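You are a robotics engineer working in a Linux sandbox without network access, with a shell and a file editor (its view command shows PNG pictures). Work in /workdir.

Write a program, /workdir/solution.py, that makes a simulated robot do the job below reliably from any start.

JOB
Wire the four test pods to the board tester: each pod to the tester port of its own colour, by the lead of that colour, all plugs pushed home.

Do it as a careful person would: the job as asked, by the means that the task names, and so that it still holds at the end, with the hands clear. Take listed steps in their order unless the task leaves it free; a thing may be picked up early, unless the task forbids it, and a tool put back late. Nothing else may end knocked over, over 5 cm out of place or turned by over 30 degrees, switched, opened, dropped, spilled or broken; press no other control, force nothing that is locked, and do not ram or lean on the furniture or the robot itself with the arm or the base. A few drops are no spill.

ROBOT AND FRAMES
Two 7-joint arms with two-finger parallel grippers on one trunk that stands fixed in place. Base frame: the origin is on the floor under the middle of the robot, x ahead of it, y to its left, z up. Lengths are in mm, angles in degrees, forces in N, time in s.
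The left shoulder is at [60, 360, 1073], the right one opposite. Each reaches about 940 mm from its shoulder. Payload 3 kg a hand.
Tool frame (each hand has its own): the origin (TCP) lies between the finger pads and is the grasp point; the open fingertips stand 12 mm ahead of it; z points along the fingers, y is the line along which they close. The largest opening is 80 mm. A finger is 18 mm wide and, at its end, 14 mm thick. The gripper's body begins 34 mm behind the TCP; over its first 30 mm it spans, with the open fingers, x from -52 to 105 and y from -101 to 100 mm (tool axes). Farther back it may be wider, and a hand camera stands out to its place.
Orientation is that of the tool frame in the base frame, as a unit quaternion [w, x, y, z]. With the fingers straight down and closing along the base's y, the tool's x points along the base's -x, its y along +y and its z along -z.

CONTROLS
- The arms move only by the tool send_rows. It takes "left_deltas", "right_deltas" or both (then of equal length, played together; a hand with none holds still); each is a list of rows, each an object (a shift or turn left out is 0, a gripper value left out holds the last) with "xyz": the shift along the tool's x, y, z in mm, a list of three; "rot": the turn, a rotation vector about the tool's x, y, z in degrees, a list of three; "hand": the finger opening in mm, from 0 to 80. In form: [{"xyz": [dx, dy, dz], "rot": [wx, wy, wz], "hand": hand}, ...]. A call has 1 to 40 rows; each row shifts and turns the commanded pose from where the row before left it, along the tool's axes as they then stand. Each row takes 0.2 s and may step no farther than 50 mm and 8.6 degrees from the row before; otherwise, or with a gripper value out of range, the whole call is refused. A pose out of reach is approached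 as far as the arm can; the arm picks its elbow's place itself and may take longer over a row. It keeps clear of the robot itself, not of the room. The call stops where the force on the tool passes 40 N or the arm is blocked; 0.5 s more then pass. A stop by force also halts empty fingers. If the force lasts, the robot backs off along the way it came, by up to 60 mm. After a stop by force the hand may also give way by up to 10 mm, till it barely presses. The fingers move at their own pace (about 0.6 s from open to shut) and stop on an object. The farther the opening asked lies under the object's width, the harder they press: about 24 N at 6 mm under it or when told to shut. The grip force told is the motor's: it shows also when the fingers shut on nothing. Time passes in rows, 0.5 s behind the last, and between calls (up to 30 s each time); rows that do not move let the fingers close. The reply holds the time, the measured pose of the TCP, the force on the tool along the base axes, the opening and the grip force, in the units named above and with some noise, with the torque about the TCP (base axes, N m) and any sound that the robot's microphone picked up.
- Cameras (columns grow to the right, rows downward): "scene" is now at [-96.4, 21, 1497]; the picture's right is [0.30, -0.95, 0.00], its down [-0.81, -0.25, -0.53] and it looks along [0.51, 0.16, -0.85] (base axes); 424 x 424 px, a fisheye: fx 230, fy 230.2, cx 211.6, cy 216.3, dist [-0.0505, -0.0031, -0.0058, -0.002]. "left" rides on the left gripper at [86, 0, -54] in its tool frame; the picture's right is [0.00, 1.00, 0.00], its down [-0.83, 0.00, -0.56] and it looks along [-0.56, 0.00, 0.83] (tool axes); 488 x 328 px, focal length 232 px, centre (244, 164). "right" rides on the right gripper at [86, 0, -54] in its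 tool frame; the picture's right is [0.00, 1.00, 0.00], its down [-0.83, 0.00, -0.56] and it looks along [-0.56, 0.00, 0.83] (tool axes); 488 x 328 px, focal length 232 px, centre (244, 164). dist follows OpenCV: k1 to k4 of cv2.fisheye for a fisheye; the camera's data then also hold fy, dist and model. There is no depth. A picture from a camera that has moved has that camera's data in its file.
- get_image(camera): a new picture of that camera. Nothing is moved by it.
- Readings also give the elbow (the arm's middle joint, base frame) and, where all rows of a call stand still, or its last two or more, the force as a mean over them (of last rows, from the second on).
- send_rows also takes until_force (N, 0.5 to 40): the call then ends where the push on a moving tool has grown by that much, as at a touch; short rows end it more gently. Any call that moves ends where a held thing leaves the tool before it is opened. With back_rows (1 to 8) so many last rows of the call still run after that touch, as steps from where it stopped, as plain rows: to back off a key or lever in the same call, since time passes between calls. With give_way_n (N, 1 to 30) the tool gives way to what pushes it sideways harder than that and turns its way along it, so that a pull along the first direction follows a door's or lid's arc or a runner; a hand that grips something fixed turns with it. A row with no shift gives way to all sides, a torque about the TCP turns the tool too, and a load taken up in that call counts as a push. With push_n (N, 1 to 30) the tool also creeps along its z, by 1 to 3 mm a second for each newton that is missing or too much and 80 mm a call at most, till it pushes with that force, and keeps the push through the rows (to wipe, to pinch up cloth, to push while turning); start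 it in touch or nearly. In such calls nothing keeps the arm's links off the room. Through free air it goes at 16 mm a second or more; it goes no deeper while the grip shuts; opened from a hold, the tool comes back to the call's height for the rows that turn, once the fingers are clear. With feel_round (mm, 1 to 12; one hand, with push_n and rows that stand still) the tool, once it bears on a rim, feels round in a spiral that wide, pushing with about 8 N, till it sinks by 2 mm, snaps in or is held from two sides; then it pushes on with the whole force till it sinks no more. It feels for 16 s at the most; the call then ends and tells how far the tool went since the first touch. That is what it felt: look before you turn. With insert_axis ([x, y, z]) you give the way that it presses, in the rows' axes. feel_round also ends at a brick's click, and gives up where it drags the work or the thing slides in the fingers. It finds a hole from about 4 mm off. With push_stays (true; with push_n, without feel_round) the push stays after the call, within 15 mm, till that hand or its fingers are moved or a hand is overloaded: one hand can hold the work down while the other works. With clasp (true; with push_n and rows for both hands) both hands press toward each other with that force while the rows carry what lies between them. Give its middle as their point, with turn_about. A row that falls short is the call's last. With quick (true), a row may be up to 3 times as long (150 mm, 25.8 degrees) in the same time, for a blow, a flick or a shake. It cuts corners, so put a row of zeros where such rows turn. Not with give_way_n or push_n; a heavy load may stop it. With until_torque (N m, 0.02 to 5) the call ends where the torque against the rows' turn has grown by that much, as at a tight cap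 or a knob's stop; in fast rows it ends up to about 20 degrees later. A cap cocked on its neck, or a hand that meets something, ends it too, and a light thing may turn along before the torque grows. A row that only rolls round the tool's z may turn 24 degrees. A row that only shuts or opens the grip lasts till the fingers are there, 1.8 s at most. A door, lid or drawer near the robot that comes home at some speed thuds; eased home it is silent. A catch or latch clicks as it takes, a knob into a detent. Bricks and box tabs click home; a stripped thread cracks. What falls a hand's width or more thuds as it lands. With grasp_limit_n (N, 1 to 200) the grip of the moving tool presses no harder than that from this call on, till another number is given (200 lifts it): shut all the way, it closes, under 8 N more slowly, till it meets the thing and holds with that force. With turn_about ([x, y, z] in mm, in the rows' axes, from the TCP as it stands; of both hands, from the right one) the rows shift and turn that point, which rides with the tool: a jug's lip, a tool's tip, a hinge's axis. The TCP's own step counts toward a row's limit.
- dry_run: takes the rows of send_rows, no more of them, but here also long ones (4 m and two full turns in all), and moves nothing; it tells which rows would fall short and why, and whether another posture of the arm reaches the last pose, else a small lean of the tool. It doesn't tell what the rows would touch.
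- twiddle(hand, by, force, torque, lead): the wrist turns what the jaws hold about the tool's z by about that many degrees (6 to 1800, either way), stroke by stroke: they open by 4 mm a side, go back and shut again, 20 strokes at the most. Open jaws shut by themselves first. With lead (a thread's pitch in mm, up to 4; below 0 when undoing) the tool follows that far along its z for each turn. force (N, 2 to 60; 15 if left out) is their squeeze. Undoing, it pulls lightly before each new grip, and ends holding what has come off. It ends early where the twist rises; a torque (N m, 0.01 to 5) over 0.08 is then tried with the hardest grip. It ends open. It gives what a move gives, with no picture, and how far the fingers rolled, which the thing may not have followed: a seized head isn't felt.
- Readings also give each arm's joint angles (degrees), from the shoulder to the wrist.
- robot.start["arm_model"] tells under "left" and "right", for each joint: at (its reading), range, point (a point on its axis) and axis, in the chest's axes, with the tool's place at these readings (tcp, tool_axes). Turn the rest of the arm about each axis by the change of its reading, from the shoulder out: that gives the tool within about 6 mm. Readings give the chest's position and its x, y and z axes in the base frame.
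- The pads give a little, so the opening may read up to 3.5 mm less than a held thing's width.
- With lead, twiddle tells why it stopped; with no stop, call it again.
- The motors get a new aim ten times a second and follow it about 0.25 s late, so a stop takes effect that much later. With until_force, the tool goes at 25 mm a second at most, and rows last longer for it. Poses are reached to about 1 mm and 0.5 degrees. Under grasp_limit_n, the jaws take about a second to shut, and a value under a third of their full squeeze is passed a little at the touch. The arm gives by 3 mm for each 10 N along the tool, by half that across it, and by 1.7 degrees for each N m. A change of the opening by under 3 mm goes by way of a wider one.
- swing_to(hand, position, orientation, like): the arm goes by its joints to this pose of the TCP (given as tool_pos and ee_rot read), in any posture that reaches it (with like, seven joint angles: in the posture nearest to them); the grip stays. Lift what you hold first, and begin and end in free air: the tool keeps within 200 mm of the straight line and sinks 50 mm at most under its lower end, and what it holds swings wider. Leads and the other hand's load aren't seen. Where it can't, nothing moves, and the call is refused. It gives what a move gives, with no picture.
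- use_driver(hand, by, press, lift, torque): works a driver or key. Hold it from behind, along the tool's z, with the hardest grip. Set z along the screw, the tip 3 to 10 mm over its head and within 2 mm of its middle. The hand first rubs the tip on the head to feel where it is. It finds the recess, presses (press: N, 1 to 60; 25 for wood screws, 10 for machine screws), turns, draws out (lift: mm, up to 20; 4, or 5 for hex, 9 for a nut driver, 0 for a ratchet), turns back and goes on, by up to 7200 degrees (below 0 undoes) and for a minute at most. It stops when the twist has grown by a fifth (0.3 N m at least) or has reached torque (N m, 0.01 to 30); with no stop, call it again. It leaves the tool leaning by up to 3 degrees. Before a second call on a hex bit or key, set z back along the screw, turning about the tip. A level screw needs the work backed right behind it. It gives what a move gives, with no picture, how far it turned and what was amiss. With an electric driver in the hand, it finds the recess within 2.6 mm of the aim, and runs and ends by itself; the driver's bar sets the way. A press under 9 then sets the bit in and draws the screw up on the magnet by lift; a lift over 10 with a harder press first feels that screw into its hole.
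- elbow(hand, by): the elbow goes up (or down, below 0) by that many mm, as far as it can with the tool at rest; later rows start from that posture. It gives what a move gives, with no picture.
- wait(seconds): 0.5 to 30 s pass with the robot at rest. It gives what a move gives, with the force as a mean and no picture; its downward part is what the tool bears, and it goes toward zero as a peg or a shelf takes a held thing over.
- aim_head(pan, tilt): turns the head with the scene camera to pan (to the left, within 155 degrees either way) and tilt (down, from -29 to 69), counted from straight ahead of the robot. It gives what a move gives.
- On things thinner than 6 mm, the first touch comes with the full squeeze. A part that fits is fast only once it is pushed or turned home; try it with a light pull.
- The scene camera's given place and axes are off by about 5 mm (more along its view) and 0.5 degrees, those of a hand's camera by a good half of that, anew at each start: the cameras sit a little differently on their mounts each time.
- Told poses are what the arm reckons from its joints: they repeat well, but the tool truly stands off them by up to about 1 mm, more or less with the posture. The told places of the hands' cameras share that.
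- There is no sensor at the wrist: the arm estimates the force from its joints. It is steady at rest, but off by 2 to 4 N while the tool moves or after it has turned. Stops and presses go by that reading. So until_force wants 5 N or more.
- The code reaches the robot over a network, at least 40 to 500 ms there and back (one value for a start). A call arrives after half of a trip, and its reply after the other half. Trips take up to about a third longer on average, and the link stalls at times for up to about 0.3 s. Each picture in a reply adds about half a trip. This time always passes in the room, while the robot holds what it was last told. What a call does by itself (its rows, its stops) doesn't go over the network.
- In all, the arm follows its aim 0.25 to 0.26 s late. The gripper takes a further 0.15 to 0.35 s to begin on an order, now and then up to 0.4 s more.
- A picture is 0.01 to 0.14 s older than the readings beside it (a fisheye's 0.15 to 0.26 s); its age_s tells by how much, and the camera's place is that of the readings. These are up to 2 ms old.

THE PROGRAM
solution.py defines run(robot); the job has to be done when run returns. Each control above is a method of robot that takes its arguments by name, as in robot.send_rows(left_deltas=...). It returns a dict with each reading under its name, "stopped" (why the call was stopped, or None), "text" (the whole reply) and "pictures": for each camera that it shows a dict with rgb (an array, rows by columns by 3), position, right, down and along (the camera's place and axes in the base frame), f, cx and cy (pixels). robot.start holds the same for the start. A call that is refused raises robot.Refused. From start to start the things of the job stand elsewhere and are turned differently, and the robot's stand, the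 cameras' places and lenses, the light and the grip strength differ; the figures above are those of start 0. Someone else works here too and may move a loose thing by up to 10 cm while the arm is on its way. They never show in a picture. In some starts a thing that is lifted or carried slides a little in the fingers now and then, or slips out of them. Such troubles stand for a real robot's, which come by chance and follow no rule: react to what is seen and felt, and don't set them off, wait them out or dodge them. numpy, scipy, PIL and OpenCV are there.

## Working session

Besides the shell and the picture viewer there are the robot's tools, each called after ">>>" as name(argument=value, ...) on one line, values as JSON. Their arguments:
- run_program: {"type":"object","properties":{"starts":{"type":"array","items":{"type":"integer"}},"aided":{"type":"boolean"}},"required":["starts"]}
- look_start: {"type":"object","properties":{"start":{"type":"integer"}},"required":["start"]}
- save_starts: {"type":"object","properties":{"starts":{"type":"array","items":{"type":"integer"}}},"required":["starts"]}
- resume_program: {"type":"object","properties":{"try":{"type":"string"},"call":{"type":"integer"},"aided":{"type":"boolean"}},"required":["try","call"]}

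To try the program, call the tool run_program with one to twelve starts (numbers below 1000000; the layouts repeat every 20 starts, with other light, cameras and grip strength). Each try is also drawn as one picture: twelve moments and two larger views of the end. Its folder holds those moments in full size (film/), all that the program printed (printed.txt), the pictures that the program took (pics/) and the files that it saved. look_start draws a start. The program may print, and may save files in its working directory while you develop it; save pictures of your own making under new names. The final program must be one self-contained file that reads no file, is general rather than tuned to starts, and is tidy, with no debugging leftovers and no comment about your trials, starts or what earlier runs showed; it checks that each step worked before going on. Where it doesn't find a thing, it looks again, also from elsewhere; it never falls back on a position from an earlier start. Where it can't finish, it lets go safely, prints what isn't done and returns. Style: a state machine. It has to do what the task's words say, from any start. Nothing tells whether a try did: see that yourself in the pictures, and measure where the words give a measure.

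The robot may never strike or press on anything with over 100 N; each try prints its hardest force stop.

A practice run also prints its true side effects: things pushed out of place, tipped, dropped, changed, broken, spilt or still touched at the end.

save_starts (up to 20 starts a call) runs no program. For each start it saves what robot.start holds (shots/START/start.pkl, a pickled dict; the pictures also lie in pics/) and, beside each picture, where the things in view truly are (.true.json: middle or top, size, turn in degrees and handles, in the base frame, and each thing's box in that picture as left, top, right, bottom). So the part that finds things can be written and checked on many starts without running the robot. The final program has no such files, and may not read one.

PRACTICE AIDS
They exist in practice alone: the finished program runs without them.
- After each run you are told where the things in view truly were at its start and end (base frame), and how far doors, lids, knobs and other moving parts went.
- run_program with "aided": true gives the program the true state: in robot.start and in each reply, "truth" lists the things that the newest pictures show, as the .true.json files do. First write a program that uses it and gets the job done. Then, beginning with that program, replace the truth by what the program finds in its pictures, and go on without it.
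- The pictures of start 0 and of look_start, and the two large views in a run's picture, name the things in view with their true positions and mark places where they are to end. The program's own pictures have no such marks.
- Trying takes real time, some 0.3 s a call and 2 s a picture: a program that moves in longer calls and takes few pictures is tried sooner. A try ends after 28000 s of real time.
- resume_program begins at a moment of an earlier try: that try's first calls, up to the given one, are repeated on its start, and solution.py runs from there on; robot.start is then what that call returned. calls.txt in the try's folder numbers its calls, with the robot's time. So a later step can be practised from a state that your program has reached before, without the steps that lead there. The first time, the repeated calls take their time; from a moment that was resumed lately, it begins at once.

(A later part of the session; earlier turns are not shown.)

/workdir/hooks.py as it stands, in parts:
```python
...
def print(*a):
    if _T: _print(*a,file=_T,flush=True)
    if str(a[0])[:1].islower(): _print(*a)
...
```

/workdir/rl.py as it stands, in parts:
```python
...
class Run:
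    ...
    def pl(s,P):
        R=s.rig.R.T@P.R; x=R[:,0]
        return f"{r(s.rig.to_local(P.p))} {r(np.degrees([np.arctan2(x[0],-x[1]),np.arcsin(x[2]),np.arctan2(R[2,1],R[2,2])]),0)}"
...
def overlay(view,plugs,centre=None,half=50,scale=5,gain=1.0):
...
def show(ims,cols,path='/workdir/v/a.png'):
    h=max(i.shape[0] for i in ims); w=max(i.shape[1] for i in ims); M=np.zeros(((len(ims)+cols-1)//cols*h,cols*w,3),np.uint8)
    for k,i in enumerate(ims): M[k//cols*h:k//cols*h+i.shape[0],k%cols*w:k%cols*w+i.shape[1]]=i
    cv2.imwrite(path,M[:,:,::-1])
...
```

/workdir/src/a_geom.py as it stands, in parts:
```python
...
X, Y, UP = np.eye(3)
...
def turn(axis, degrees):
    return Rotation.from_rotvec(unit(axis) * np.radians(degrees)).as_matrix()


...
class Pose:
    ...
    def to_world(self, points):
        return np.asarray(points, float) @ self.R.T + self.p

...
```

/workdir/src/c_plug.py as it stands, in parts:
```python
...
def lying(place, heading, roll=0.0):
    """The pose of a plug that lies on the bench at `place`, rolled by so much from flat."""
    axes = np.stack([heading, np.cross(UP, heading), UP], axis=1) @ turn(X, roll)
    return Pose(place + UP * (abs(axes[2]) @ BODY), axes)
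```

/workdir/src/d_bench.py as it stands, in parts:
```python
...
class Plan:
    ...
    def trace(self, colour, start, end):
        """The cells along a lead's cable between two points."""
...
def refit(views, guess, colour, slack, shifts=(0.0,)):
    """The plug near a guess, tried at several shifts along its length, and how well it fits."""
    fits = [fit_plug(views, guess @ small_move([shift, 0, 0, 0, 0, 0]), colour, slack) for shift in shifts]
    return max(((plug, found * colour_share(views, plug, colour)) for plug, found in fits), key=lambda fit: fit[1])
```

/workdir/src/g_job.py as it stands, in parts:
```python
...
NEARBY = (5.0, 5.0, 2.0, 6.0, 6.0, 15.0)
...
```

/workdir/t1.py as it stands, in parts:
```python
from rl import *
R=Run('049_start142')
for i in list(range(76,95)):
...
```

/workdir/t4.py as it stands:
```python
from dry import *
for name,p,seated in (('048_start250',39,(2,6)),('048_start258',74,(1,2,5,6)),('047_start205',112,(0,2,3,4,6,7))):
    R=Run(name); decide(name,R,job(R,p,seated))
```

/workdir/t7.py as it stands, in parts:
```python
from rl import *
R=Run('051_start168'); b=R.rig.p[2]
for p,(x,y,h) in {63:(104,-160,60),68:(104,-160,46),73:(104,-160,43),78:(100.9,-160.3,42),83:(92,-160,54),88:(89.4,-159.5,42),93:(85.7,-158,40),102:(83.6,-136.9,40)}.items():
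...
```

>>> run_program(starts=[260,263,267,268,269,270,271,272,273,274,275,278])

```text
start 260: the program ran to its end; ended at 541 s after 337 calls; force stops 0; side effects: none; picture: runs/052_start260/film.png
truly, at the start (base frame, mm): white lead middle [390.0, 85.0, 763.0]; white plug middle [271.0, 208.0, 765.0], turned -136.0 degrees; white plug middle [508.0, -38.0, 765.0], turned -136.0 degrees; red lead middle [434.0, 125.0, 763.0]; red plug middle [326.0, 257.0, 765.0], turned -141.0 degrees; red plug middle [541.0, -8.0, 765.0], turned -141.0 degrees; yellow lead middle [573.0, 58.0, 763.0]; yellow plug middle [445.0, 171.0, 766.0], turned -132.0 degrees; yellow plug middle [701.0, -55.0, 765.0], turned -132.0 degrees; blue lead middle [482.0, 147.0, 763.0]; blue plug middle [368.0, 274.0, 765.0], turned -138.0 degrees; blue plug middle [592.0, 17.0, 765.0], turned -143.0 degrees; hand brush middle [650.0, 340.0, 799.0], turned 143.0 degrees
truly, at the end (base frame, mm): white lead middle [643.0, 108.0, 878.0]; white plug middle [570.0, 158.0, 803.0], turned -45.0 degrees; white plug middle [686.0, 29.0, 797.0], turned 135.0 degrees; red lead middle [490.0, 261.0, 876.0]; red plug middle [418.0, 298.0, 797.0], turned -45.0 degrees; red plug middle [547.0, 181.0, 803.0], turned 133.0 degrees; yellow lead middle [538.0, 220.0, 871.0]; yellow plug middle [459.0, 257.0, 797.0], turned -45.0 degrees; yellow plug middle [593.0, 135.0, 803.0], turned 137.0 degrees; blue lead middle [605.0, 147.0, 871.0]; blue plug middle [524.0, 204.0, 803.0], turned -45.0 degrees; blue plug middle [645.0, 69.0, 797.0], turned 135.0 degrees; hand brush middle [650.0, 340.0, 799.0], turned 143.0 degrees

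start 263: the program ran to its end; ended at 541 s after 361 calls; force stops 0; side effects: none; picture: runs/052_start263/film.png
truly, at the start (base frame, mm): white lead middle [507.0, -40.0, 763.0]; white plug middle [629.0, -160.0, 765.0], turned -138.0 degrees; red lead middle [577.0, -68.0, 763.0]; red plug middle [461.0, 58.0, 765.0], turned -139.0 degrees; red plug middle [687.0, -197.0, 765.0], turned -148.0 degrees; yellow lead middle [610.0, -32.0, 763.0]; yellow plug middle [484.0, 79.0, 766.0], turned -121.0 degrees; yellow plug middle [722.0, -159.0, 765.0], turned -141.0 degrees; blue lead middle [529.0, 70.0, 763.0]; blue plug middle [399.0, 179.0, 765.0], turned -129.0 degrees; blue plug middle [663.0, -34.0, 766.0], turned -127.0 degrees; hand brush middle [721.0, 269.0, 799.0], turned 143.0 degrees
truly, at the end (base frame, mm): white lead middle [704.0, 27.0, 834.0]; white plug middle [640.0, 88.0, 803.0], turned -45.0 degrees; white plug middle [758.0, -41.0, 797.0], turned 135.0 degrees; red lead middle [558.0, 186.0, 878.0]; red plug middle [488.0, 226.0, 797.0], turned -45.0 degrees; red plug middle [618.0, 110.0, 803.0], turned 135.0 degrees; yellow lead middle [612.0, 145.0, 874.0]; yellow plug middle [530.0, 186.0, 797.0], turned -45.0 degrees; yellow plug middle [663.0, 65.0, 803.0], turned 135.0 degrees; blue lead middle [662.0, 91.0, 863.0]; blue plug middle [595.0, 133.0, 803.0], turned -45.0 degrees; blue plug middle [716.0, -1.0, 797.0], turned 136.0 degrees; hand brush middle [721.0, 269.0, 799.0], turned 143.0 degrees

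start 267: the program ran to its end; ended at 704 s after 422 calls; force stops 0; side effects: none; picture: runs/052_start267/film.png
truly, at the start (base frame, mm): white lead middle [484.0, -97.0, 763.0]; white plug middle [610.0, -212.0, 765.0], turned -133.0 degrees; red lead middle [587.0, -90.0, 763.0]; red plug middle [702.0, -215.0, 765.0], turned -135.0 degrees; yellow lead middle [481.0, 0.0, 763.0]; yellow plug middle [347.0, 106.0, 765.0], turned -128.0 degrees; yellow plug middle [614.0, -105.0, 766.0], turned -130.0 degrees; blue lead middle [512.0, 26.0, 763.0]; blue plug middle [645.0, -80.0, 765.0], turned -128.0 degrees; hand brush middle [686.0, 234.0, 799.0], turned 143.0 degrees; reject bin middle [919.0, 396.0, 800.0], turned 132.0 degrees
truly, at the end (base frame, mm): white lead middle [683.0, 1.0, 878.0]; white plug middle [606.0, 53.0, 803.0], turned -45.0 degrees; white plug middle [722.0, -77.0, 797.0], turned 135.0 degrees; red lead middle [525.0, 154.0, 877.0]; red plug middle [453.0, 191.0, 797.0], turned -45.0 degrees; red plug middle [583.0, 75.0, 802.0], turned 135.0 degrees; yellow lead middle [587.0, 119.0, 862.0]; yellow plug middle [494.0, 151.0, 796.0], turned -44.0 degrees; yellow plug middle [628.0, 30.0, 802.0], turned 135.0 degrees; blue lead middle [646.0, 47.0, 866.0]; blue plug middle [560.0, 98.0, 803.0], turned -46.0 degrees; blue plug middle [681.0, -36.0, 797.0], turned 136.0 degrees; hand brush middle [686.0, 234.0, 799.0], turned 143.0 degrees

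start 268: the program ran to its end; ended at 604 s after 375 calls; force stops 0; side effects: none; picture: runs/052_start268/film.png
truly, at the start (base frame, mm): white lead middle [601.0, -64.0, 763.0]; white plug middle [487.0, 62.0, 765.0], turned -138.0 degrees; white plug middle [716.0, -191.0, 765.0], turned -138.0 degrees; red lead middle [653.0, -47.0, 763.0]; red plug middle [533.0, 74.0, 765.0], turned -135.0 degrees; red plug middle [772.0, -169.0, 765.0], turned -135.0 degrees; yellow lead middle [740.0, -47.0, 764.0]; yellow plug middle [622.0, 74.0, 766.0], turned -135.0 degrees; yellow plug middle [858.0, -169.0, 765.0], turned -137.0 degrees; blue lead middle [667.0, 54.0, 763.0]; blue plug middle [538.0, 162.0, 765.0], turned -125.0 degrees; blue plug middle [789.0, -65.0, 765.0], turned -138.0 degrees; hand brush middle [827.0, 234.0, 799.0], turned 143.0 degrees
truly, at the end (base frame, mm): white lead middle [827.0, 6.0, 872.0]; white plug middle [747.0, 53.0, 803.0], turned -45.0 degrees; white plug middle [863.0, -77.0, 797.0], turned 136.0 degrees; red lead middle [665.0, 151.0, 878.0]; red plug middle [595.0, 191.0, 797.0], turned -45.0 degrees; red plug middle [724.0, 75.0, 803.0], turned 135.0 degrees; yellow lead middle [719.0, 118.0, 868.0]; yellow plug middle [636.0, 150.0, 797.0], turned -45.0 degrees; yellow plug middle [770.0, 30.0, 803.0], turned 135.0 degrees; blue lead middle [780.0, 53.0, 869.0]; blue plug middle [701.0, 98.0, 803.0], turned -46.0 degrees; blue plug middle [823.0, -36.0, 796.0], turned 135.0 degrees; hand brush middle [827.0, 234.0, 799.0], turned 143.0 degrees

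start 269: the program ran to its end; ended at 530 s after 320 calls; force stops 0; side effects: none; picture: runs/052_start269/film.png
truly, at the start (base frame, mm): white lead middle [580.0, -97.0, 764.0]; white plug middle [432.0, -14.0, 766.0], turned -118.0 degrees; white plug middle [721.0, -192.0, 765.0], turned -126.0 degrees; red lead middle [460.0, -10.0, 763.0]; red plug middle [348.0, 118.0, 765.0], turned -138.0 degrees; red plug middle [568.0, -142.0, 767.0], turned -141.0 degrees; yellow lead middle [523.0, -68.0, 763.0]; yellow plug middle [624.0, -204.0, 765.0], turned -148.0 degrees; blue lead middle [516.0, 19.0, 763.0]; blue plug middle [645.0, -93.0, 765.0], turned -132.0 degrees; hand brush middle [686.0, 234.0, 799.0], turned 143.0 degrees
truly, at the end (base frame, mm): white lead middle [685.0, 2.0, 875.0]; white plug middle [605.0, 52.0, 802.0], turned -45.0 degrees; white plug middle [722.0, -77.0, 797.0], turned 135.0 degrees; red lead middle [528.0, 157.0, 873.0]; red plug middle [453.0, 192.0, 797.0], turned -45.0 degrees; red plug middle [582.0, 75.0, 803.0], turned 135.0 degrees; yellow lead middle [571.0, 116.0, 870.0]; yellow plug middle [494.0, 151.0, 797.0], turned -45.0 degrees; yellow plug middle [628.0, 30.0, 803.0], turned 135.0 degrees; blue lead middle [641.0, 51.0, 871.0]; blue plug middle [560.0, 97.0, 803.0], turned -46.0 degrees; blue plug middle [681.0, -36.0, 797.0], turned 135.0 degrees; hand brush middle [686.0, 234.0, 799.0], turned 143.0 degrees
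carry: a move ended early: stopped in row 22 (right hand): the held thing left the tool; the commanded pose is now the measured one

start 270: the program ran to its end; ended at 802 s after 461 calls; force stops 0; side effects: none; picture: runs/052_start270/film.png
truly, at the start (base frame, mm): white lead middle [458.0, -70.0, 763.0]; white plug middle [341.0, 54.0, 765.0], turned -137.0 degrees; white plug middle [575.0, -194.0, 765.0], turned -137.0 degrees; red lead middle [512.0, -65.0, 763.0]; red plug middle [396.0, 60.0, 765.0], turned -137.0 degrees; red plug middle [627.0, -191.0, 765.0], turned -137.0 degrees; yellow lead middle [595.0, -63.0, 763.0]; yellow plug middle [510.0, 85.0, 765.0], turned -155.0 degrees; yellow plug middle [696.0, -199.0, 765.0], turned -142.0 degrees; blue lead middle [486.0, 44.0, 763.0]; blue plug middle [365.0, 163.0, 765.0], turned -133.0 degrees; blue plug middle [611.0, -70.0, 766.0], turned -130.0 degrees; hand brush middle [686.0, 234.0, 799.0], turned 143.0 degrees; scorched mouse shell middle [905.0, -85.0, 774.0], turned 107.0 degrees
truly, at the end (base frame, mm): white lead middle [679.0, -2.0, 880.0]; white plug middle [605.0, 52.0, 803.0], turned -45.0 degrees; white plug middle [722.0, -77.0, 797.0], turned 135.0 degrees; red lead middle [522.0, 150.0, 879.0]; red plug middle [454.0, 192.0, 797.0], turned -45.0 degrees; red plug middle [583.0, 75.0, 803.0], turned 136.0 degrees; yellow lead middle [579.0, 121.0, 865.0]; yellow plug middle [495.0, 151.0, 797.0], turned -45.0 degrees; yellow plug middle [628.0, 30.0, 803.0], turned 136.0 degrees; blue lead middle [644.0, 54.0, 869.0]; blue plug middle [560.0, 98.0, 803.0], turned -44.0 degrees; blue plug middle [681.0, -36.0, 797.0], turned 135.0 degrees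; hand brush middle [686.0, 234.0, 799.0], turned 143.0 degrees
carry: a move ended early: stopped in row 10 (right hand): the held thing left the tool; the commanded pose is now the measured one
insert: the white plug has not snapped in

start 271: the program ran to its end; ended at 488 s after 336 calls; force stops 0; side effects: none; picture: runs/052_start271/film.png
truly, at the start (base frame, mm): white lead middle [626.0, -132.0, 763.0]; white plug middle [497.0, -22.0, 765.0], turned -130.0 degrees; white plug middle [756.0, -243.0, 765.0], turned -130.0 degrees; red lead middle [583.0, -63.0, 763.0]; red plug middle [457.0, 53.0, 765.0], turned -133.0 degrees; red plug middle [708.0, -179.0, 765.0], turned -133.0 degrees; yellow lead middle [669.0, -90.0, 763.0]; yellow plug middle [541.0, 23.0, 765.0], turned -132.0 degrees; yellow plug middle [797.0, -203.0, 765.0], turned -132.0 degrees; blue lead middle [627.0, -2.0, 763.0]; blue plug middle [505.0, 117.0, 765.0], turned -134.0 degrees; blue plug middle [749.0, -122.0, 765.0], turned -134.0 degrees; hand brush middle [792.0, 198.0, 799.0], turned 143.0 degrees
truly, at the end (base frame, mm): white lead middle [789.0, -59.0, 850.0]; white plug middle [711.0, 17.0, 803.0], turned -45.0 degrees; white plug middle [828.0, -112.0, 797.0], turned 135.0 degrees; red lead middle [627.0, 117.0, 877.0]; red plug middle [559.0, 156.0, 797.0], turned -46.0 degrees; red plug middle [689.0, 39.0, 803.0], turned 135.0 degrees; yellow lead middle [681.0, 76.0, 873.0]; yellow plug middle [601.0, 116.0, 797.0], turned -45.0 degrees; yellow plug middle [734.0, -5.0, 803.0], turned 136.0 degrees; blue lead middle [744.0, 12.0, 875.0]; blue plug middle [666.0, 62.0, 803.0], turned -45.0 degrees; blue plug middle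 [787.0, -72.0, 796.0], turned 135.0 degrees; hand brush middle [792.0, 198.0, 799.0], turned 143.0 degrees

start 272: the program ran to its end; ended at 575 s after 339 calls; force stops 0; side effects: none; picture: runs/052_start272/film.png
truly, at the start (base frame, mm): white lead middle [525.0, -80.0, 763.0]; white plug middle [405.0, 41.0, 765.0], turned -135.0 degrees; white plug middle [645.0, -201.0, 765.0], turned -135.0 degrees; red lead middle [616.0, -94.0, 763.0]; red plug middle [488.0, 20.0, 765.0], turned -132.0 degrees; red plug middle [743.0, -207.0, 765.0], turned -132.0 degrees; yellow lead middle [720.0, -93.0, 763.0]; yellow plug middle [607.0, 34.0, 765.0], turned -148.0 degrees; yellow plug middle [851.0, -202.0, 765.0], turned -130.0 degrees; blue lead middle [611.0, -25.0, 763.0]; blue plug middle [478.0, 82.0, 765.0], turned -130.0 degrees; blue plug middle [740.0, -137.0, 765.0], turned -132.0 degrees; hand brush middle [792.0, 198.0, 799.0], turned 143.0 degrees
truly, at the end (base frame, mm): white lead middle [785.0, -35.0, 879.0]; white plug middle [711.0, 17.0, 803.0], turned -43.0 degrees; white plug middle [828.0, -113.0, 797.0], turned 136.0 degrees; red lead middle [633.0, 118.0, 876.0]; red plug middle [559.0, 156.0, 797.0], turned -45.0 degrees; red plug middle [689.0, 39.0, 803.0], turned 134.0 degrees; yellow lead middle [681.0, 79.0, 871.0]; yellow plug middle [600.0, 115.0, 796.0], turned -45.0 degrees; yellow plug middle [734.0, -5.0, 803.0], turned 136.0 degrees; blue lead middle [748.0, 9.0, 871.0]; blue plug middle [666.0, 63.0, 803.0], turned -45.0 degrees; blue plug middle [787.0, -72.0, 797.0], turned 135.0 degrees; hand brush middle [792.0, 198.0, 799.0], turned 143.0 degrees

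start 273: the program ran to its end; ended at 927 s after 626 calls; force stops 0; side effects: none; picture: runs/052_start273/film.png
truly, at the start (base frame, mm): white lead middle [601.0, -122.0, 763.0]; white plug middle [474.0, -9.0, 765.0], turned -132.0 degrees; white plug middle [729.0, -235.0, 765.0], turned -132.0 degrees; red lead middle [538.0, -5.0, 763.0]; red plug middle [659.0, -125.0, 765.0], turned -135.0 degrees; yellow lead middle [672.0, -42.0, 763.0]; yellow plug middle [544.0, 71.0, 765.0], turned -132.0 degrees; yellow plug middle [799.0, -156.0, 765.0], turned -132.0 degrees; blue lead middle [602.0, 47.0, 763.0]; blue plug middle [724.0, -73.0, 765.0], turned -135.0 degrees; hand brush middle [756.0, 234.0, 799.0], turned 143.0 degrees
truly, at the end (base frame, mm): white lead middle [752.0, -34.0, 849.0]; white plug middle [676.0, 52.0, 803.0], turned -47.0 degrees; white plug middle [794.0, -76.0, 797.0], turned -45.0 degrees; red lead middle [588.0, 150.0, 878.0]; red plug middle [523.0, 191.0, 797.0], turned -45.0 degrees; red plug middle [653.0, 75.0, 803.0], turned 135.0 degrees; yellow lead middle [641.0, 106.0, 877.0]; yellow plug middle [565.0, 150.0, 797.0], turned -45.0 degrees; yellow plug middle [699.0, 30.0, 803.0], turned 135.0 degrees; blue lead middle [715.0, 50.0, 871.0]; blue plug middle [631.0, 98.0, 803.0], turned -45.0 degrees; blue plug middle [752.0, -36.0, 797.0], turned 135.0 degrees; hand brush middle [756.0, 234.0, 799.0], turned 143.0 degrees
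insert: the white plug has not snapped in
lay_flat: the white plug is not where it was
lay_flat: the white plug is not where it was
lay_flat: the white plug is not where it was
lay_flat: the white plug is not where it was
lay_flat: the white plug is not where it was
lay_flat: the white plug is not where it was
lay_flat: the white plug is not where it was
push: the white plug is not where it was

start 274: the program ran to its end; ended at 423 s after 280 calls; force stops 0; side effects: none; picture: runs/052_start274/film.png
truly, at the start (base frame, mm): white lead middle [568.0, -114.0, 763.0]; white plug middle [699.0, -223.0, 765.0], turned -131.0 degrees; red lead middle [448.0, -3.0, 763.0]; red plug middle [563.0, -128.0, 765.0], turned -137.0 degrees; yellow lead middle [506.0, -3.0, 763.0]; yellow plug middle [624.0, -126.0, 765.0], turned -136.0 degrees; blue lead middle [570.0, -8.0, 763.0]; blue plug middle [447.0, 111.0, 765.0], turned -134.0 degrees; blue plug middle [692.0, -126.0, 765.0], turned -134.0 degrees; hand brush middle [686.0, 234.0, 799.0], turned 143.0 degrees; reject bin middle [919.0, 396.0, 800.0], turned 132.0 degrees
truly, at the end (base frame, mm): white lead middle [684.0, 5.0, 875.0]; white plug middle [605.0, 52.0, 803.0], turned -43.0 degrees; white plug middle [722.0, -77.0, 796.0], turned 135.0 degrees; red lead middle [519.0, 152.0, 877.0]; red plug middle [453.0, 191.0, 797.0], turned -45.0 degrees; red plug middle [583.0, 75.0, 802.0], turned 135.0 degrees; yellow lead middle [567.0, 114.0, 871.0]; yellow plug middle [494.0, 151.0, 797.0], turned -45.0 degrees; yellow plug middle [628.0, 29.0, 803.0], turned 137.0 degrees; blue lead middle [643.0, 46.0, 871.0]; blue plug middle [559.0, 97.0, 803.0], turned -46.0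 degrees; blue plug middle [681.0, -36.0, 797.0], turned 136.0 degrees; hand brush middle [686.0, 234.0, 799.0], turned 143.0 degrees

start 275: the program ran to its end; ended at 610 s after 337 calls; force stops 0; side effects: none; picture: runs/052_start275/film.png
truly, at the start (base frame, mm): white lead middle [563.0, 14.0, 763.0]; white plug middle [441.0, 132.0, 765.0], turned -135.0 degrees; white plug middle [688.0, -103.0, 765.0], turned -130.0 degrees; red lead middle [499.0, 62.0, 763.0]; red plug middle [369.0, 172.0, 765.0], turned -135.0 degrees; red plug middle [636.0, -39.0, 766.0], turned -128.0 degrees; yellow lead middle [566.0, 99.0, 763.0]; yellow plug middle [449.0, 222.0, 765.0], turned -136.0 degrees; yellow plug middle [684.0, -24.0, 765.0], turned -136.0 degrees; blue lead middle [627.0, 97.0, 763.0]; blue plug middle [505.0, 217.0, 765.0], turned -134.0 degrees; blue plug middle [748.0, -22.0, 765.0], turned -134.0 degrees; hand brush middle [721.0, 340.0, 799.0], turned 143.0 degrees
truly, at the end (base frame, mm): white lead middle [725.0, 103.0, 866.0]; white plug middle [641.0, 158.0, 802.0], turned -45.0 degrees; white plug middle [757.0, 29.0, 797.0], turned 135.0 degrees; red lead middle [557.0, 260.0, 875.0]; red plug middle [489.0, 298.0, 796.0], turned -45.0 degrees; red plug middle [618.0, 180.0, 803.0], turned 135.0 degrees; yellow lead middle [607.0, 220.0, 873.0]; yellow plug middle [530.0, 257.0, 796.0], turned -45.0 degrees; yellow plug middle [664.0, 135.0, 803.0], turned 135.0 degrees; blue lead middle [669.0, 165.0, 867.0]; blue plug middle [595.0, 204.0, 803.0], turned -45.0 degrees; blue plug middle [716.0, 70.0, 796.0], turned 135.0 degrees; hand brush middle [721.0, 340.0, 799.0], turned 143.0 degrees

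start 278: the program ran to its end; ended at 489 s after 326 calls; force stops 0; side effects: none; picture: runs/052_start278/film.png
truly, at the start (base frame, mm): white lead middle [524.0, 15.0, 763.0]; white plug middle [401.0, 133.0, 765.0], turned -134.0 degrees; white plug middle [647.0, -103.0, 765.0], turned -134.0 degrees; red lead middle [524.0, 79.0, 763.0]; red plug middle [402.0, 198.0, 765.0], turned -134.0 degrees; red plug middle [646.0, -39.0, 765.0], turned -134.0 degrees; yellow lead middle [566.0, 95.0, 763.0]; yellow plug middle [446.0, 216.0, 765.0], turned -135.0 degrees; yellow plug middle [687.0, -25.0, 765.0], turned -135.0 degrees; blue lead middle [554.0, 168.0, 763.0]; blue plug middle [433.0, 288.0, 765.0], turned -135.0 degrees; blue plug middle [676.0, 49.0, 765.0], turned -135.0 degrees; hand brush middle [721.0, 340.0, 799.0], turned 143.0 degrees
truly, at the end (base frame, mm): white lead middle [718.0, 109.0, 877.0]; white plug middle [641.0, 158.0, 803.0], turned -44.0 degrees; white plug middle [757.0, 29.0, 797.0], turned 135.0 degrees; red lead middle [556.0, 258.0, 877.0]; red plug middle [488.0, 298.0, 797.0], turned -45.0 degrees; red plug middle [618.0, 181.0, 803.0], turned 135.0 degrees; yellow lead middle [610.0, 222.0, 870.0]; yellow plug middle [529.0, 257.0, 796.0], turned -45.0 degrees; yellow plug middle [663.0, 136.0, 803.0], turned 135.0 degrees; blue lead middle [676.0, 157.0, 873.0]; blue plug middle [596.0, 205.0, 803.0], turned -45.0 degrees; blue plug middle [716.0, 70.0, 797.0], turned 135.0 degrees; hand brush middle [721.0, 340.0, 799.0], turned 143.0 degrees
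```

```bash
cd /workdir; sed -n '/not snapped/,$p' runs/052_start273/trace.txt | grep -v "loose\|RECOVER\|seat\|^GRIP>" | cut -c1-170 | head -60; grep -B12 "not snapped" runs/052_start273/trace.txt | cut -c1-170
```

```text
insert: the white plug has not snapped in
   #347 ['until_force'] at [182.4, -141.1, 24.6] off [-2.1, -0.2, 8.9] F [-1.0, 1.0, 2.0] w 16.4  stopped in row 3 TOUCH
STAGE>CHOOSE #351 p86 t560 
CHOOSE>GRIP #359 p89 t568 white 7 [177.0, -161.5, 6.3] [90.0, -3.0, 12.0] (30.0, 0.0) 
   watch p90 [0.65] [176.2, -161.4, 7.0] [90.0, -5.0, 15.0] 
   #363 ['until_force'] at [174.9, -162.0, 18.8] off [-0.4, 0.1, 0.2] F [-1.0, 1.0, 1.0] w 25.4  
   #367 ['until_force'] at [174.1, -160.8, 19.7] off [-0.2, 0.1, 0.5] F [-1.0, -1.0, 1.0] w 10.4  
STAGE>LAY_FLAT #368 p90 t582 white None [175.3, -162.1, 5.5] [60.0, 0.0, 0.0] (30.0, 0.0) 
   watch p91 [0.1, 0.1, 0.07, 0.12, 0.06, 0.07, 0.06, 0.06, 0.12, 0.12, 0.15, 0.19] [171.4, -163.8, 7.1] [86.0, 4.0, 96.0] 
lay_flat: the white plug is not where it was
CHOOSE>GRIP #383 p94 t599 white 7 [173.2, -169.1, 5.9] [76.0, -4.0, 2.0] (30.0, 0.0) 
   watch p95 [0.48] [173.3, -168.8, 9.3] [78.0, -4.0, 4.0] 
   #387 ['until_force'] at [170.9, -168.2, 21.4] off [-1.1, 0.2, 0.2] F [-1.0, -2.0, 0.0] w 25.4  
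   #391 ['until_force'] at [169.9, -167.0, 19.8] off [-1.3, 0.9, 1.5] F [-2.0, -0.0, 2.0] w 10.4  
STAGE>LAY_FLAT #392 p95 t613 white None [172.0, -168.4, 5.5] [63.0, 0.0, 0.0] (30.0, 0.0) 
   watch p96 [0.08, 0.1, 0.07, 0.12, 0.07, 0.06, 0.07, 0.06, 0.11, 0.12, 0.13, 0.21] [168.4, -169.6, 6.4] [85.0, -4.0, 94.0] 
lay_flat: the white plug is not where it was
CHOOSE>GRIP #407 p99 t630 white 7 [170.2, -174.3, 6.7] [74.0, -4.0, 3.0] (30.0, 0.0) 
   watch p100 [0.63] [169.2, -173.7, 7.4] [75.0, -5.0, 9.0] 
   #411 ['until_force'] at [167.9, -172.8, 19.3] off [-0.5, 0.8, 0.2] F [-0.0, -0.0, -0.0] w 25.4  
   #415 ['until_force'] at [162.8, -167.2, 19.1] off [-0.2, 0.1, 0.3] F [-0.0, 1.0, 2.0] w 10.4  
STAGE>LAY_FLAT #416 p100 t644 white None [164.0, -168.0, 5.5] [60.0, 0.0, 0.0] (30.0, 0.0) 
   watch p101 [0.1, 0.09, 0.08, 0.13, 0.06, 0.07, 0.06, 0.05, 0.12, 0.15, 0.15, 0.25] [159.3, -169.9, 7.7] [85.0, 1.0, 94.0] 
lay_flat: the white plug is not where it was
CHOOSE>GRIP #431 p104 t660 white 7 [162.1, -173.8, 6.4] [82.0, -3.0, 10.0] (30.0, 0.0) 
   watch p105 [0.63] [160.9, -173.5, 7.2] [82.0, -5.0, 13.0] 
   #435 ['until_force'] at [159.6, -173.4, 18.8] off [-0.0, 0.7, 0.1] F [-2.0, 1.0, -0.0] w 25.4  
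   #439 ['until_force'] at [162.6, -159.6, 19.0] off [-0.3, 0.4, -0.1] F [-1.0, -0.0, 1.0] w 10.5  
STAGE>LAY_FLAT #440 p105 t674 white None [164.0, -160.0, 5.5] [67.0, 0.0, 0.0] (30.0, 0.0) 
   watch p106 [0.13, 0.13, 0.1, 0.18, 0.09, 0.07, 0.06, 0.09, 0.1, 0.18, 0.16, 0.23] [161.0, -162.1, 7.4] [90.0, -8.0, 91.0] 
lay_flat: the white plug is not where it was
CHOOSE>GRIP #455 p109 t690 white 7 [162.4, -166.6, 6.4] [78.0, -1.0, 4.0] (30.0, 0.0) 
   watch p110 [0.62] [162.5, -167.4, 8.8] [77.0, -2.0, 17.0] 
   #459 ['until_force'] at [160.4, -166.9, 19.3] off [-0.4, 0.2, 0.1] F [-0.0, -0.0, 1.0] w 25.5  
   #463 ['until_force'] at [159.6, -165.3, 19.5] off [-0.4, 0.9, 0.0] F [-2.0, 0.0, -2.0] w 10.4  
STAGE>LAY_FLAT #464 p110 t704 white None [160.8, -167.1, 5.5] [62.0, 0.0, 0.0] (30.0, 0.0) 
   watch p111 [0.1, 0.1, 0.08, 0.15, 0.05, 0.06, 0.07, 0.06, 0.15, 0.13, 0.16, 0.23] [157.2, -169.2, 7.1] [84.0, 2.0, 92.0] 
lay_flat: the white plug is not where it was
CHOOSE>GRIP #479 p114 t720 white 7 [160.1, -172.3, 6.1] [87.0, -3.0, 11.0] (15, 0) 
   watch p115 [0.63] [158.9, -171.9, 7.4] [87.0, -3.0, 13.0] 
   #483 ['until_force'] at [158.4, -172.0, 18.3] off [-0.6, 0.6, -0.6] F [1.0, 1.0, -0.0] w 25.4  
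   #487 ['until_force'] at [163.8, -167.5, 19.4] off [-0.4, 0.8, 0.9] F [-2.0, 1.0, 2.0] w 10.2  
STAGE>LAY_FLAT #488 p115 t734 white None [164.0, -168.0, 5.5] [57.0, 0.0, 0.0] (15, 0.0) 
   watch p116 [0.06, 0.06, 0.06, 0.09, 0.07, 0.06, 0.06, 0.06, 0.13, 0.1, 0.15, 0.12] [161.5, -169.2, 10.4] [89.0, 0.0, -45.0] 
lay_flat: the white plug is not where it was
CHOOSE>GRIP #501 p119 t748 white 7 [161.4, -175.4, 6.5] [72.0, -4.0, 0.0] (30.0, 0.0) 
   watch p120 [0.44] [162.6, -175.8, 10.2] [73.0, -4.0, 1.0] 
   #505 ['until_force'] at [160.4, -175.5, 22.3] off [-0.6, 0.2, -0.0] F [-0.0, 2.0, 2.0] w 25.2  
   #509 ['until_force'] at [162.3, -167.0, 18.7] off [0.1, 0.7, 0.2] F [-0.0, -1.0, 4.0] w 10.4  
STAGE>LAY_FLAT #510 p120 t761 white None [164.0, -168.0, 5.5] [58.0, 0.0, 0.0] (30.0, 0.0) 
   watch p121 [0.1, 0.08, 0.07, 0.13, 0.09, 0.07, 0.07, 0.07, 0.1, 0.1, 0.14, 0.13] [160.5, -168.0, 9.6] [86.0, 3.0, -42.0] 
lay_flat: the white plug is not where it was
CHOOSE>PUSH #524 p124 t778 white 7 [159.0, -174.8, 6.6] [71.0, -2.0, -1.0]  
   watch p125 [0.29] [160.9, -178.2, 6.1] [70.0, -1.0, 0.0] 
push: the white plug is not where it was
CHOOSE>PUSH #536 p128 t793 white 7 [159.2, -175.3, 7.1] [71.0, -0.0, 2.0]  
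   watch p129 [0.34] [158.4, -177.5, 6.5] [69.0, 2.0, 1.0] 
   #540 ['until_force'] at [197.8, -190.9, 15.1] off [-0.6, -0.4, 0.7] F [0.0, -0.0, -2.0] w 0.0  
   #541 ['until_force'] at [155.1, -174.9, 14.5] off [-0.9, 0.2, 0.4] F [0.0, -1.0, -0.0] w 0.0  
PUSH>CHOOSE #543 p129 t806 
TILT>CARRY #325 p82 t492 
   held p83 [0.51] tcp in plug [-5.0, -0.9, 10.9] lean 49.9 w 16.4 
   held p84 [0.49] tcp in plug [-4.7, -0.6, 10.8] lean 50.0 w 16.4 
   aside -0.28
CARRY>INSERT #329 p84 t501 
   held p85 [0.47] tcp in plug [-5.0, -0.7, 10.4] lean 50.2 w 16.4 
   #332 ['until_force'] at [189.4, -11.1, 51.0] off [1.5, -1.2, 4.8] F [-0.0, -2.0, 0.0] w 16.4  stopped in row 3 TOUCH
   #333 ['push_n', 'feel_round', 'insert_axis'] at [191.1, -23.0, 43.5] off  F [-2.0, 2.0, 9.0] w 16.5  
INSERT>INSERT #335 p85 t521 
   held p86 [0.3] tcp in plug [-8.3, -0.6, 10.5] lean 50.5 w 16.4 
   #338 ['until_force'] at [189.4, -10.6, 49.0] off [0.4, 0.4, 0.3] F [-1.0, -1.0, 3.0] w 16.4  
   #339 ['push_n', 'feel_round', 'insert_axis'] at [180.2, -10.4, 44.1] off  F [-0.0, 1.0, 7.0] w 16.4  
insert: the white plug has not snapped in
```

View /workdir/runs/052_start273/film.png

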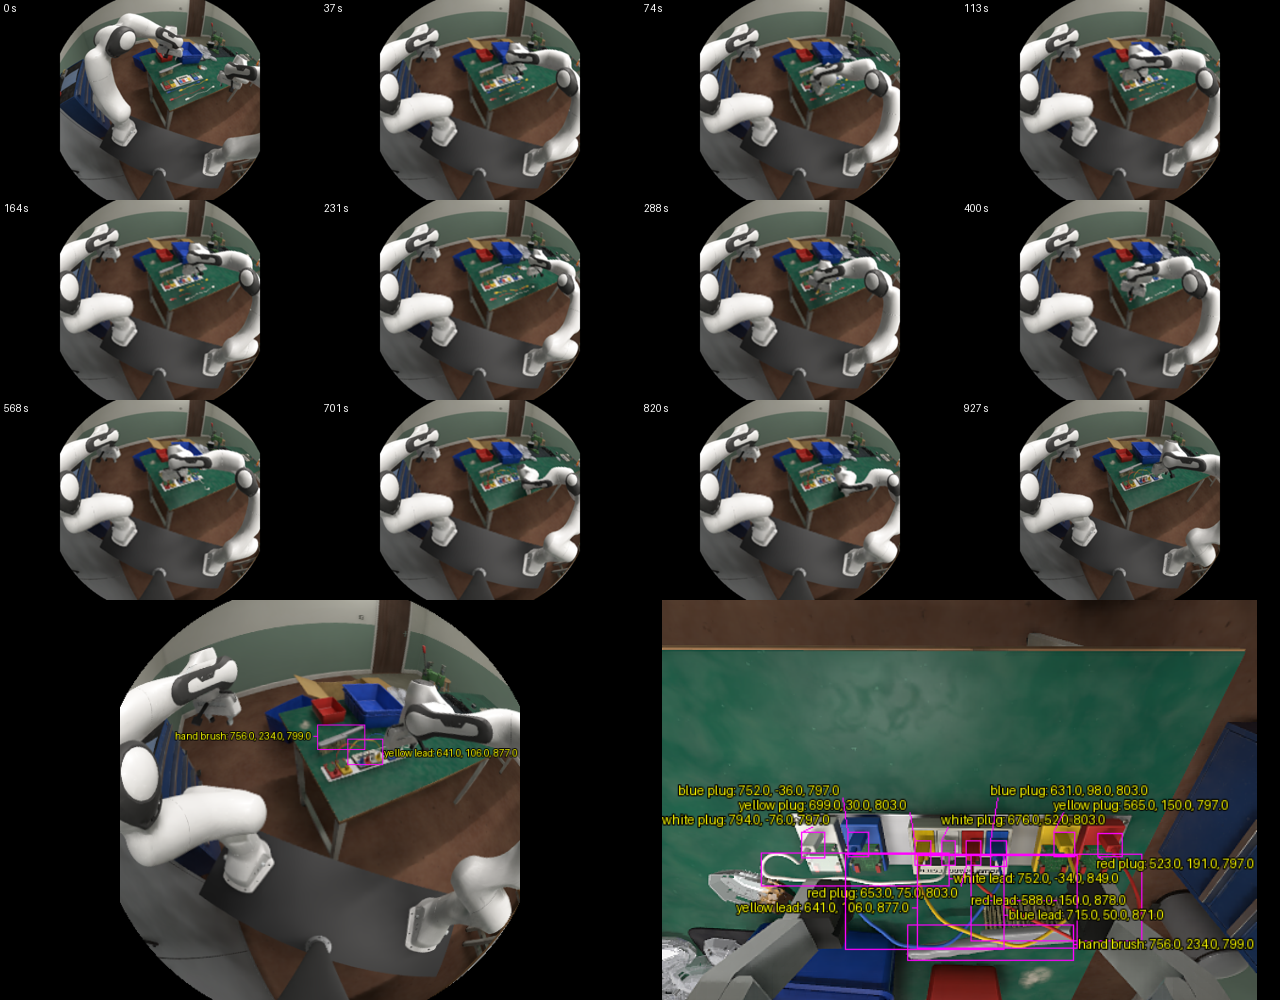

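```bash
cd /workdir && cat > t8.py <<'E'
from rl import *
R=Run('052_start273'); b=R.rig.p[2]
def P(x,y,z,h,pitch,roll):
    hd=R.rig.R@[np.sin(np.radians(h)),-np.cos(np.radians(h)),0]; q=lying(R.rig.to_world([x,y,0]),hd,roll); q.p[2]=b+z; return q
ims=[overlay(R.v[p],[],centre=R.rig.to_world(c),half=h,scale=int(330/2/h)) for p,c,h in ((84,[190,0,22],80),(85,[190,0,35],80),(86,[190,0,35],80),(89,[176,-161,6],40),(90,[176,-161,6],55),(91,[172,-163,6],55),(95,[173,-169,6],55),(96,[170,-169,6],55))]
show(ims,4)
E
python3 t8.py
```

```text
(no output)
```

View /workdir/v/a.png

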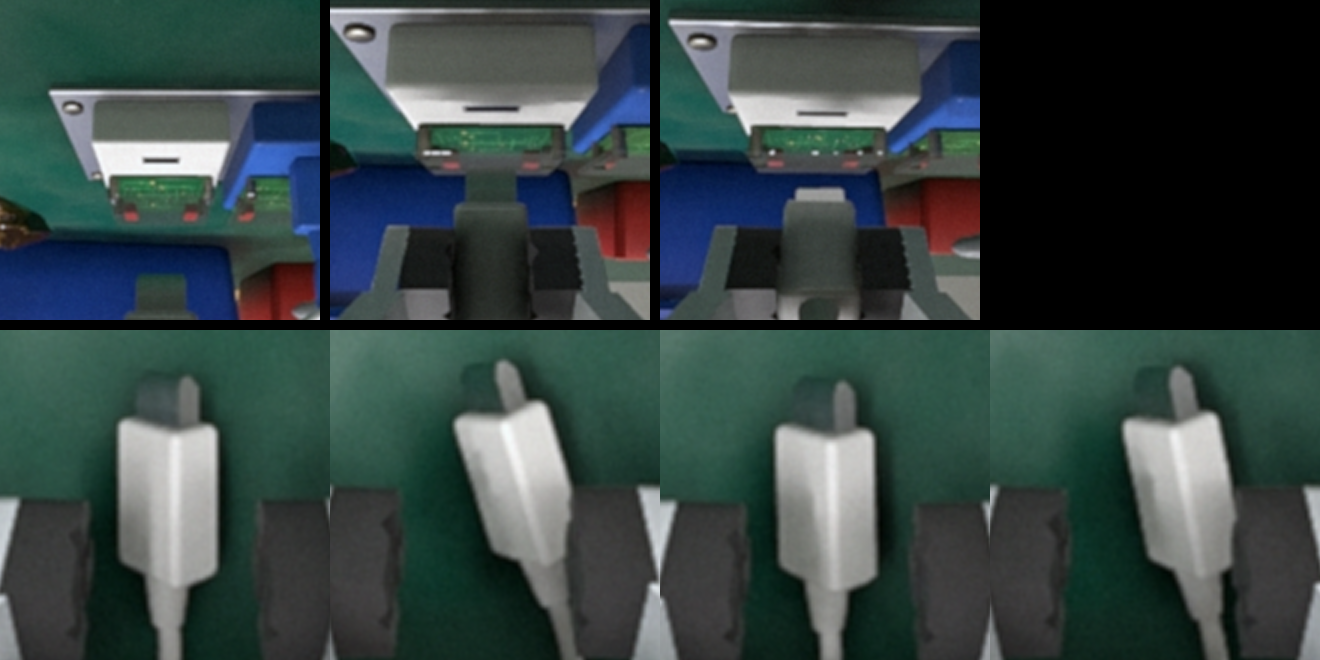

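```bash
cd /workdir && cat > t9.py <<'E'
from rl import *
cases=[]
for name in ['052_start273','051_start168','051_start171','051_start174','047_start205','048_start250','048_start258','049_start142']+[a.split('/')[1] for a in glob.glob('runs/046_*/')]:
    tr=open(f'runs/{name}/trace.txt').read()
    ms=list(re.finditer(r'STAGE>LAY_FLAT #\d+ p(\d+) t\d+ (\w+) \w+ (\[.*?\]) (\[.*?\])',tr))
    if not ms: continue
    R=Run(name)
    for m in ms[:7:1] if '273' in name else ms[:7:2]:
        cases.append((name,R,int(m.group(1))+1,m.group(2),eval(m.group(3)),eval(m.group(4))))
ims=[]
for name,R,p,c,pos,ang in cases:
    h=ang[0]; pl=R.rig.to_world([*pos[:2],0]); hd=R.rig.R@[np.sin(np.radians(h)),-np.cos(np.radians(h)),0]; o=[]
    for sl,rolls,sws in ((NEARBY,(0,45,-45,90),(0,-30,30)),((5,5,2,20,6,15),(0,45,-45,90),(0,-30,30)),((8,8,2,20,6,25),(0,30,60,90,-30,-60),(0,-25,25))):
        f=max((refit([R.v[p]],lying(pl,turn(UP,sw)@hd,roll),c,sl,(0.,-4.,4.)) for roll in rolls for sw in sws),key=lambda f:f[1])
        o.append(f'{f[1]:.2f}{R.pl(f[0])}'.replace('.0,',',').replace(', ',','))
    print(name[-3:],p,*o,flush=True); ims.append(overlay(R.v[p],[f[0]],half=55,scale=2))
show(ims,6)
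E
OMP_NUM_THREADS=1 python3 t9.py
```

```text
273 91 0.19[171.4,-163.8,7.0] [86,4,96.0] 0.24[171.7,-163.9,7.9] [86,4,98.0] 0.24[173.1,-164.4,9.8] [87,-4,-77.0]
273 96 0.22[168.2,-169.6,6.7] [85,-1,94.0] 0.20[168.9,-169.7,8.2] [86,-4,96.0] 0.28[169.7,-169.6,6.8] [87,-14,97.0]
273 101 0.25[159.3,-169.9,7.8] [85,1,94.0] 0.24[159.8,-170,8.6] [85,0,96.0] 0.23[161.7,-170.1,10.6] [88,-5,-76.0]
273 106 0.23[161,-162.1,7.4] [90,-8,91.0] 0.34[165.9,-163.9,8.1] [75,6,95.0] 0.26[160.2,-162.5,6.9] [87,-3,91.0]
273 111 0.21[157.2,-169.2,7.1] [84,1,92.0] 0.20[157.8,-169.4,8.7] [85,2,95.0] 0.26[159.3,-169.6,9.5] [87,-11,97.0]
273 116 0.15[161.5,-169.1,10.4] [89,0,-45.0] 0.14[158.2,-167.6,5.7] [89,-1,3.0] 0.17[159,-169.6,7.7] [87,-6,-72.0]
273 121 0.13[160.6,-168.1,9.6] [86,3,-42.0] 0.16[159.3,-168.7,9.2] [85,-4,103.0] 0.16[160.7,-169.6,10.5] [84,3,-73.0]
168 63 0.02[110.2,-159.1,9.9] [94,-1,-44.0] 0.02[110.2,-158.8,9.7] [94,-1,-42.0] 0.02[110.5,-160.8,11.5] [89,1,-58.0]
168 73 0.77[101.9,-161.6,8.0] [13,1,90.0] 0.77[101.9,-161.7,8.2] [12,1,90.0] 0.77[101.9,-161.7,8.3] [13,2,-90.0]
168 83 0.72[91,-160.9,8.7] [13,1,89.0] 0.73[91,-160.9,8.7] [13,0,88.0] 0.54[91.6,-160.7,10.0] [17,10,88.0]
168 93 0.76[83.9,-160.1,7.7] [8,-0,90.0] 0.75[83.9,-160.1,7.7] [8,-0,90.0] 0.76[83.9,-160.1,7.7] [8,-1,90.0]
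171 101 0.02[264.3,-166.2,5.6] [85,0,0.0] 0.02[264.4,-166.4,5.4] [86,-0,7.0] 0.02[265.7,-168.8,5.8] [78,2,-3.0]
174 119 0.66[273,-166.1,7.5] [56,3,-37.0] 0.66[273,-166.2,7.1] [56,3,-25.0] 0.66[273,-166.2,7.1] [55,-3,-25.0]
174 129 0.68[249.3,-158.3,8.1] [58,4,-39.0] 0.69[249.2,-158.4,7.6] [58,3,-29.0] 0.69[249.3,-158.4,7.6] [58,3,-28.0]
174 139 0.70[235.7,-152.1,8.5] [60,1,-38.0] 0.69[235.7,-152.1,8.3] [60,1,-38.0] 0.70[235.7,-152.1,8.3] [60,1,-38.0]
174 149 0.68[248.1,-120.9,9.2] [68,-3,-44.0] 0.68[247.9,-120.9,7.6] [68,-0,-29.0] 0.68[248.3,-120.9,10.0] [68,-3,-46.0]
250 56 0.71[-2.7,-169.8,6.2] [47,-5,91.0] 0.71[-2.5,-169.8,7.0] [48,-5,91.0] 0.72[-2.8,-169.7,5.9] [47,-5,91.0]
250 66 0.79[-17.1,-182.2,10.6] [32,3,90.0] 0.80[-16.7,-183.2,9.0] [32,-2,87.0] 0.80[-16.6,-183.3,9.7] [32,-2,88.0]
250 76 0.74[-12.2,-170.8,10.4] [26,5,91.0] 0.78[-11.5,-172.9,9.4] [26,-1,88.0] 0.80[-11.8,-171.8,10.1] [26,15,90.0]
250 86 0.76[-16.3,-185.5,9.1] [20,0,90.0] 0.78[-16.2,-184.8,8.0] [20,4,-86.0] 0.82[-16.6,-185.3,8.5] [21,14,88.0]
258 87 0.78[6.1,-137.3,7.5] [51,-2,89.0] 0.75[5.2,-136.1,10.5] [52,-5,98.0] 0.74[5.3,-136.1,10.3] [52,-4,-82.0]
258 141 0.76[-52.3,-128.2,8.5] [-82,-1,38.0] 0.75[-52.2,-128.2,8.1] [-82,-0,36.0] 0.76[-52.1,-128.2,7.5] [-82,-1,32.0]
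142 65 0.50[-137.1,-83.1,6.0] [-37,6,45.0] 0.50[-137.1,-83.2,6.7] [-36,4,30.0] 0.49[-136.3,-82.2,6.8] [-35,3,28.0]
142 146 0.20[-51.4,-141.3,10.6] [-22,-2,93.0] 0.40[-49.8,-142.8,10.3] [-24,-0,65.0] 0.42[-50.8,-143.7,11.4] [-25,3,65.0]
142 156 0.58[-39.8,-137.3,6.1] [-51,0,-1.0] 0.57[-39.8,-137.3,6.0] [-51,0,-2.0] 0.58[-39.8,-137.3,6.2] [-51,0,-1.0]
```

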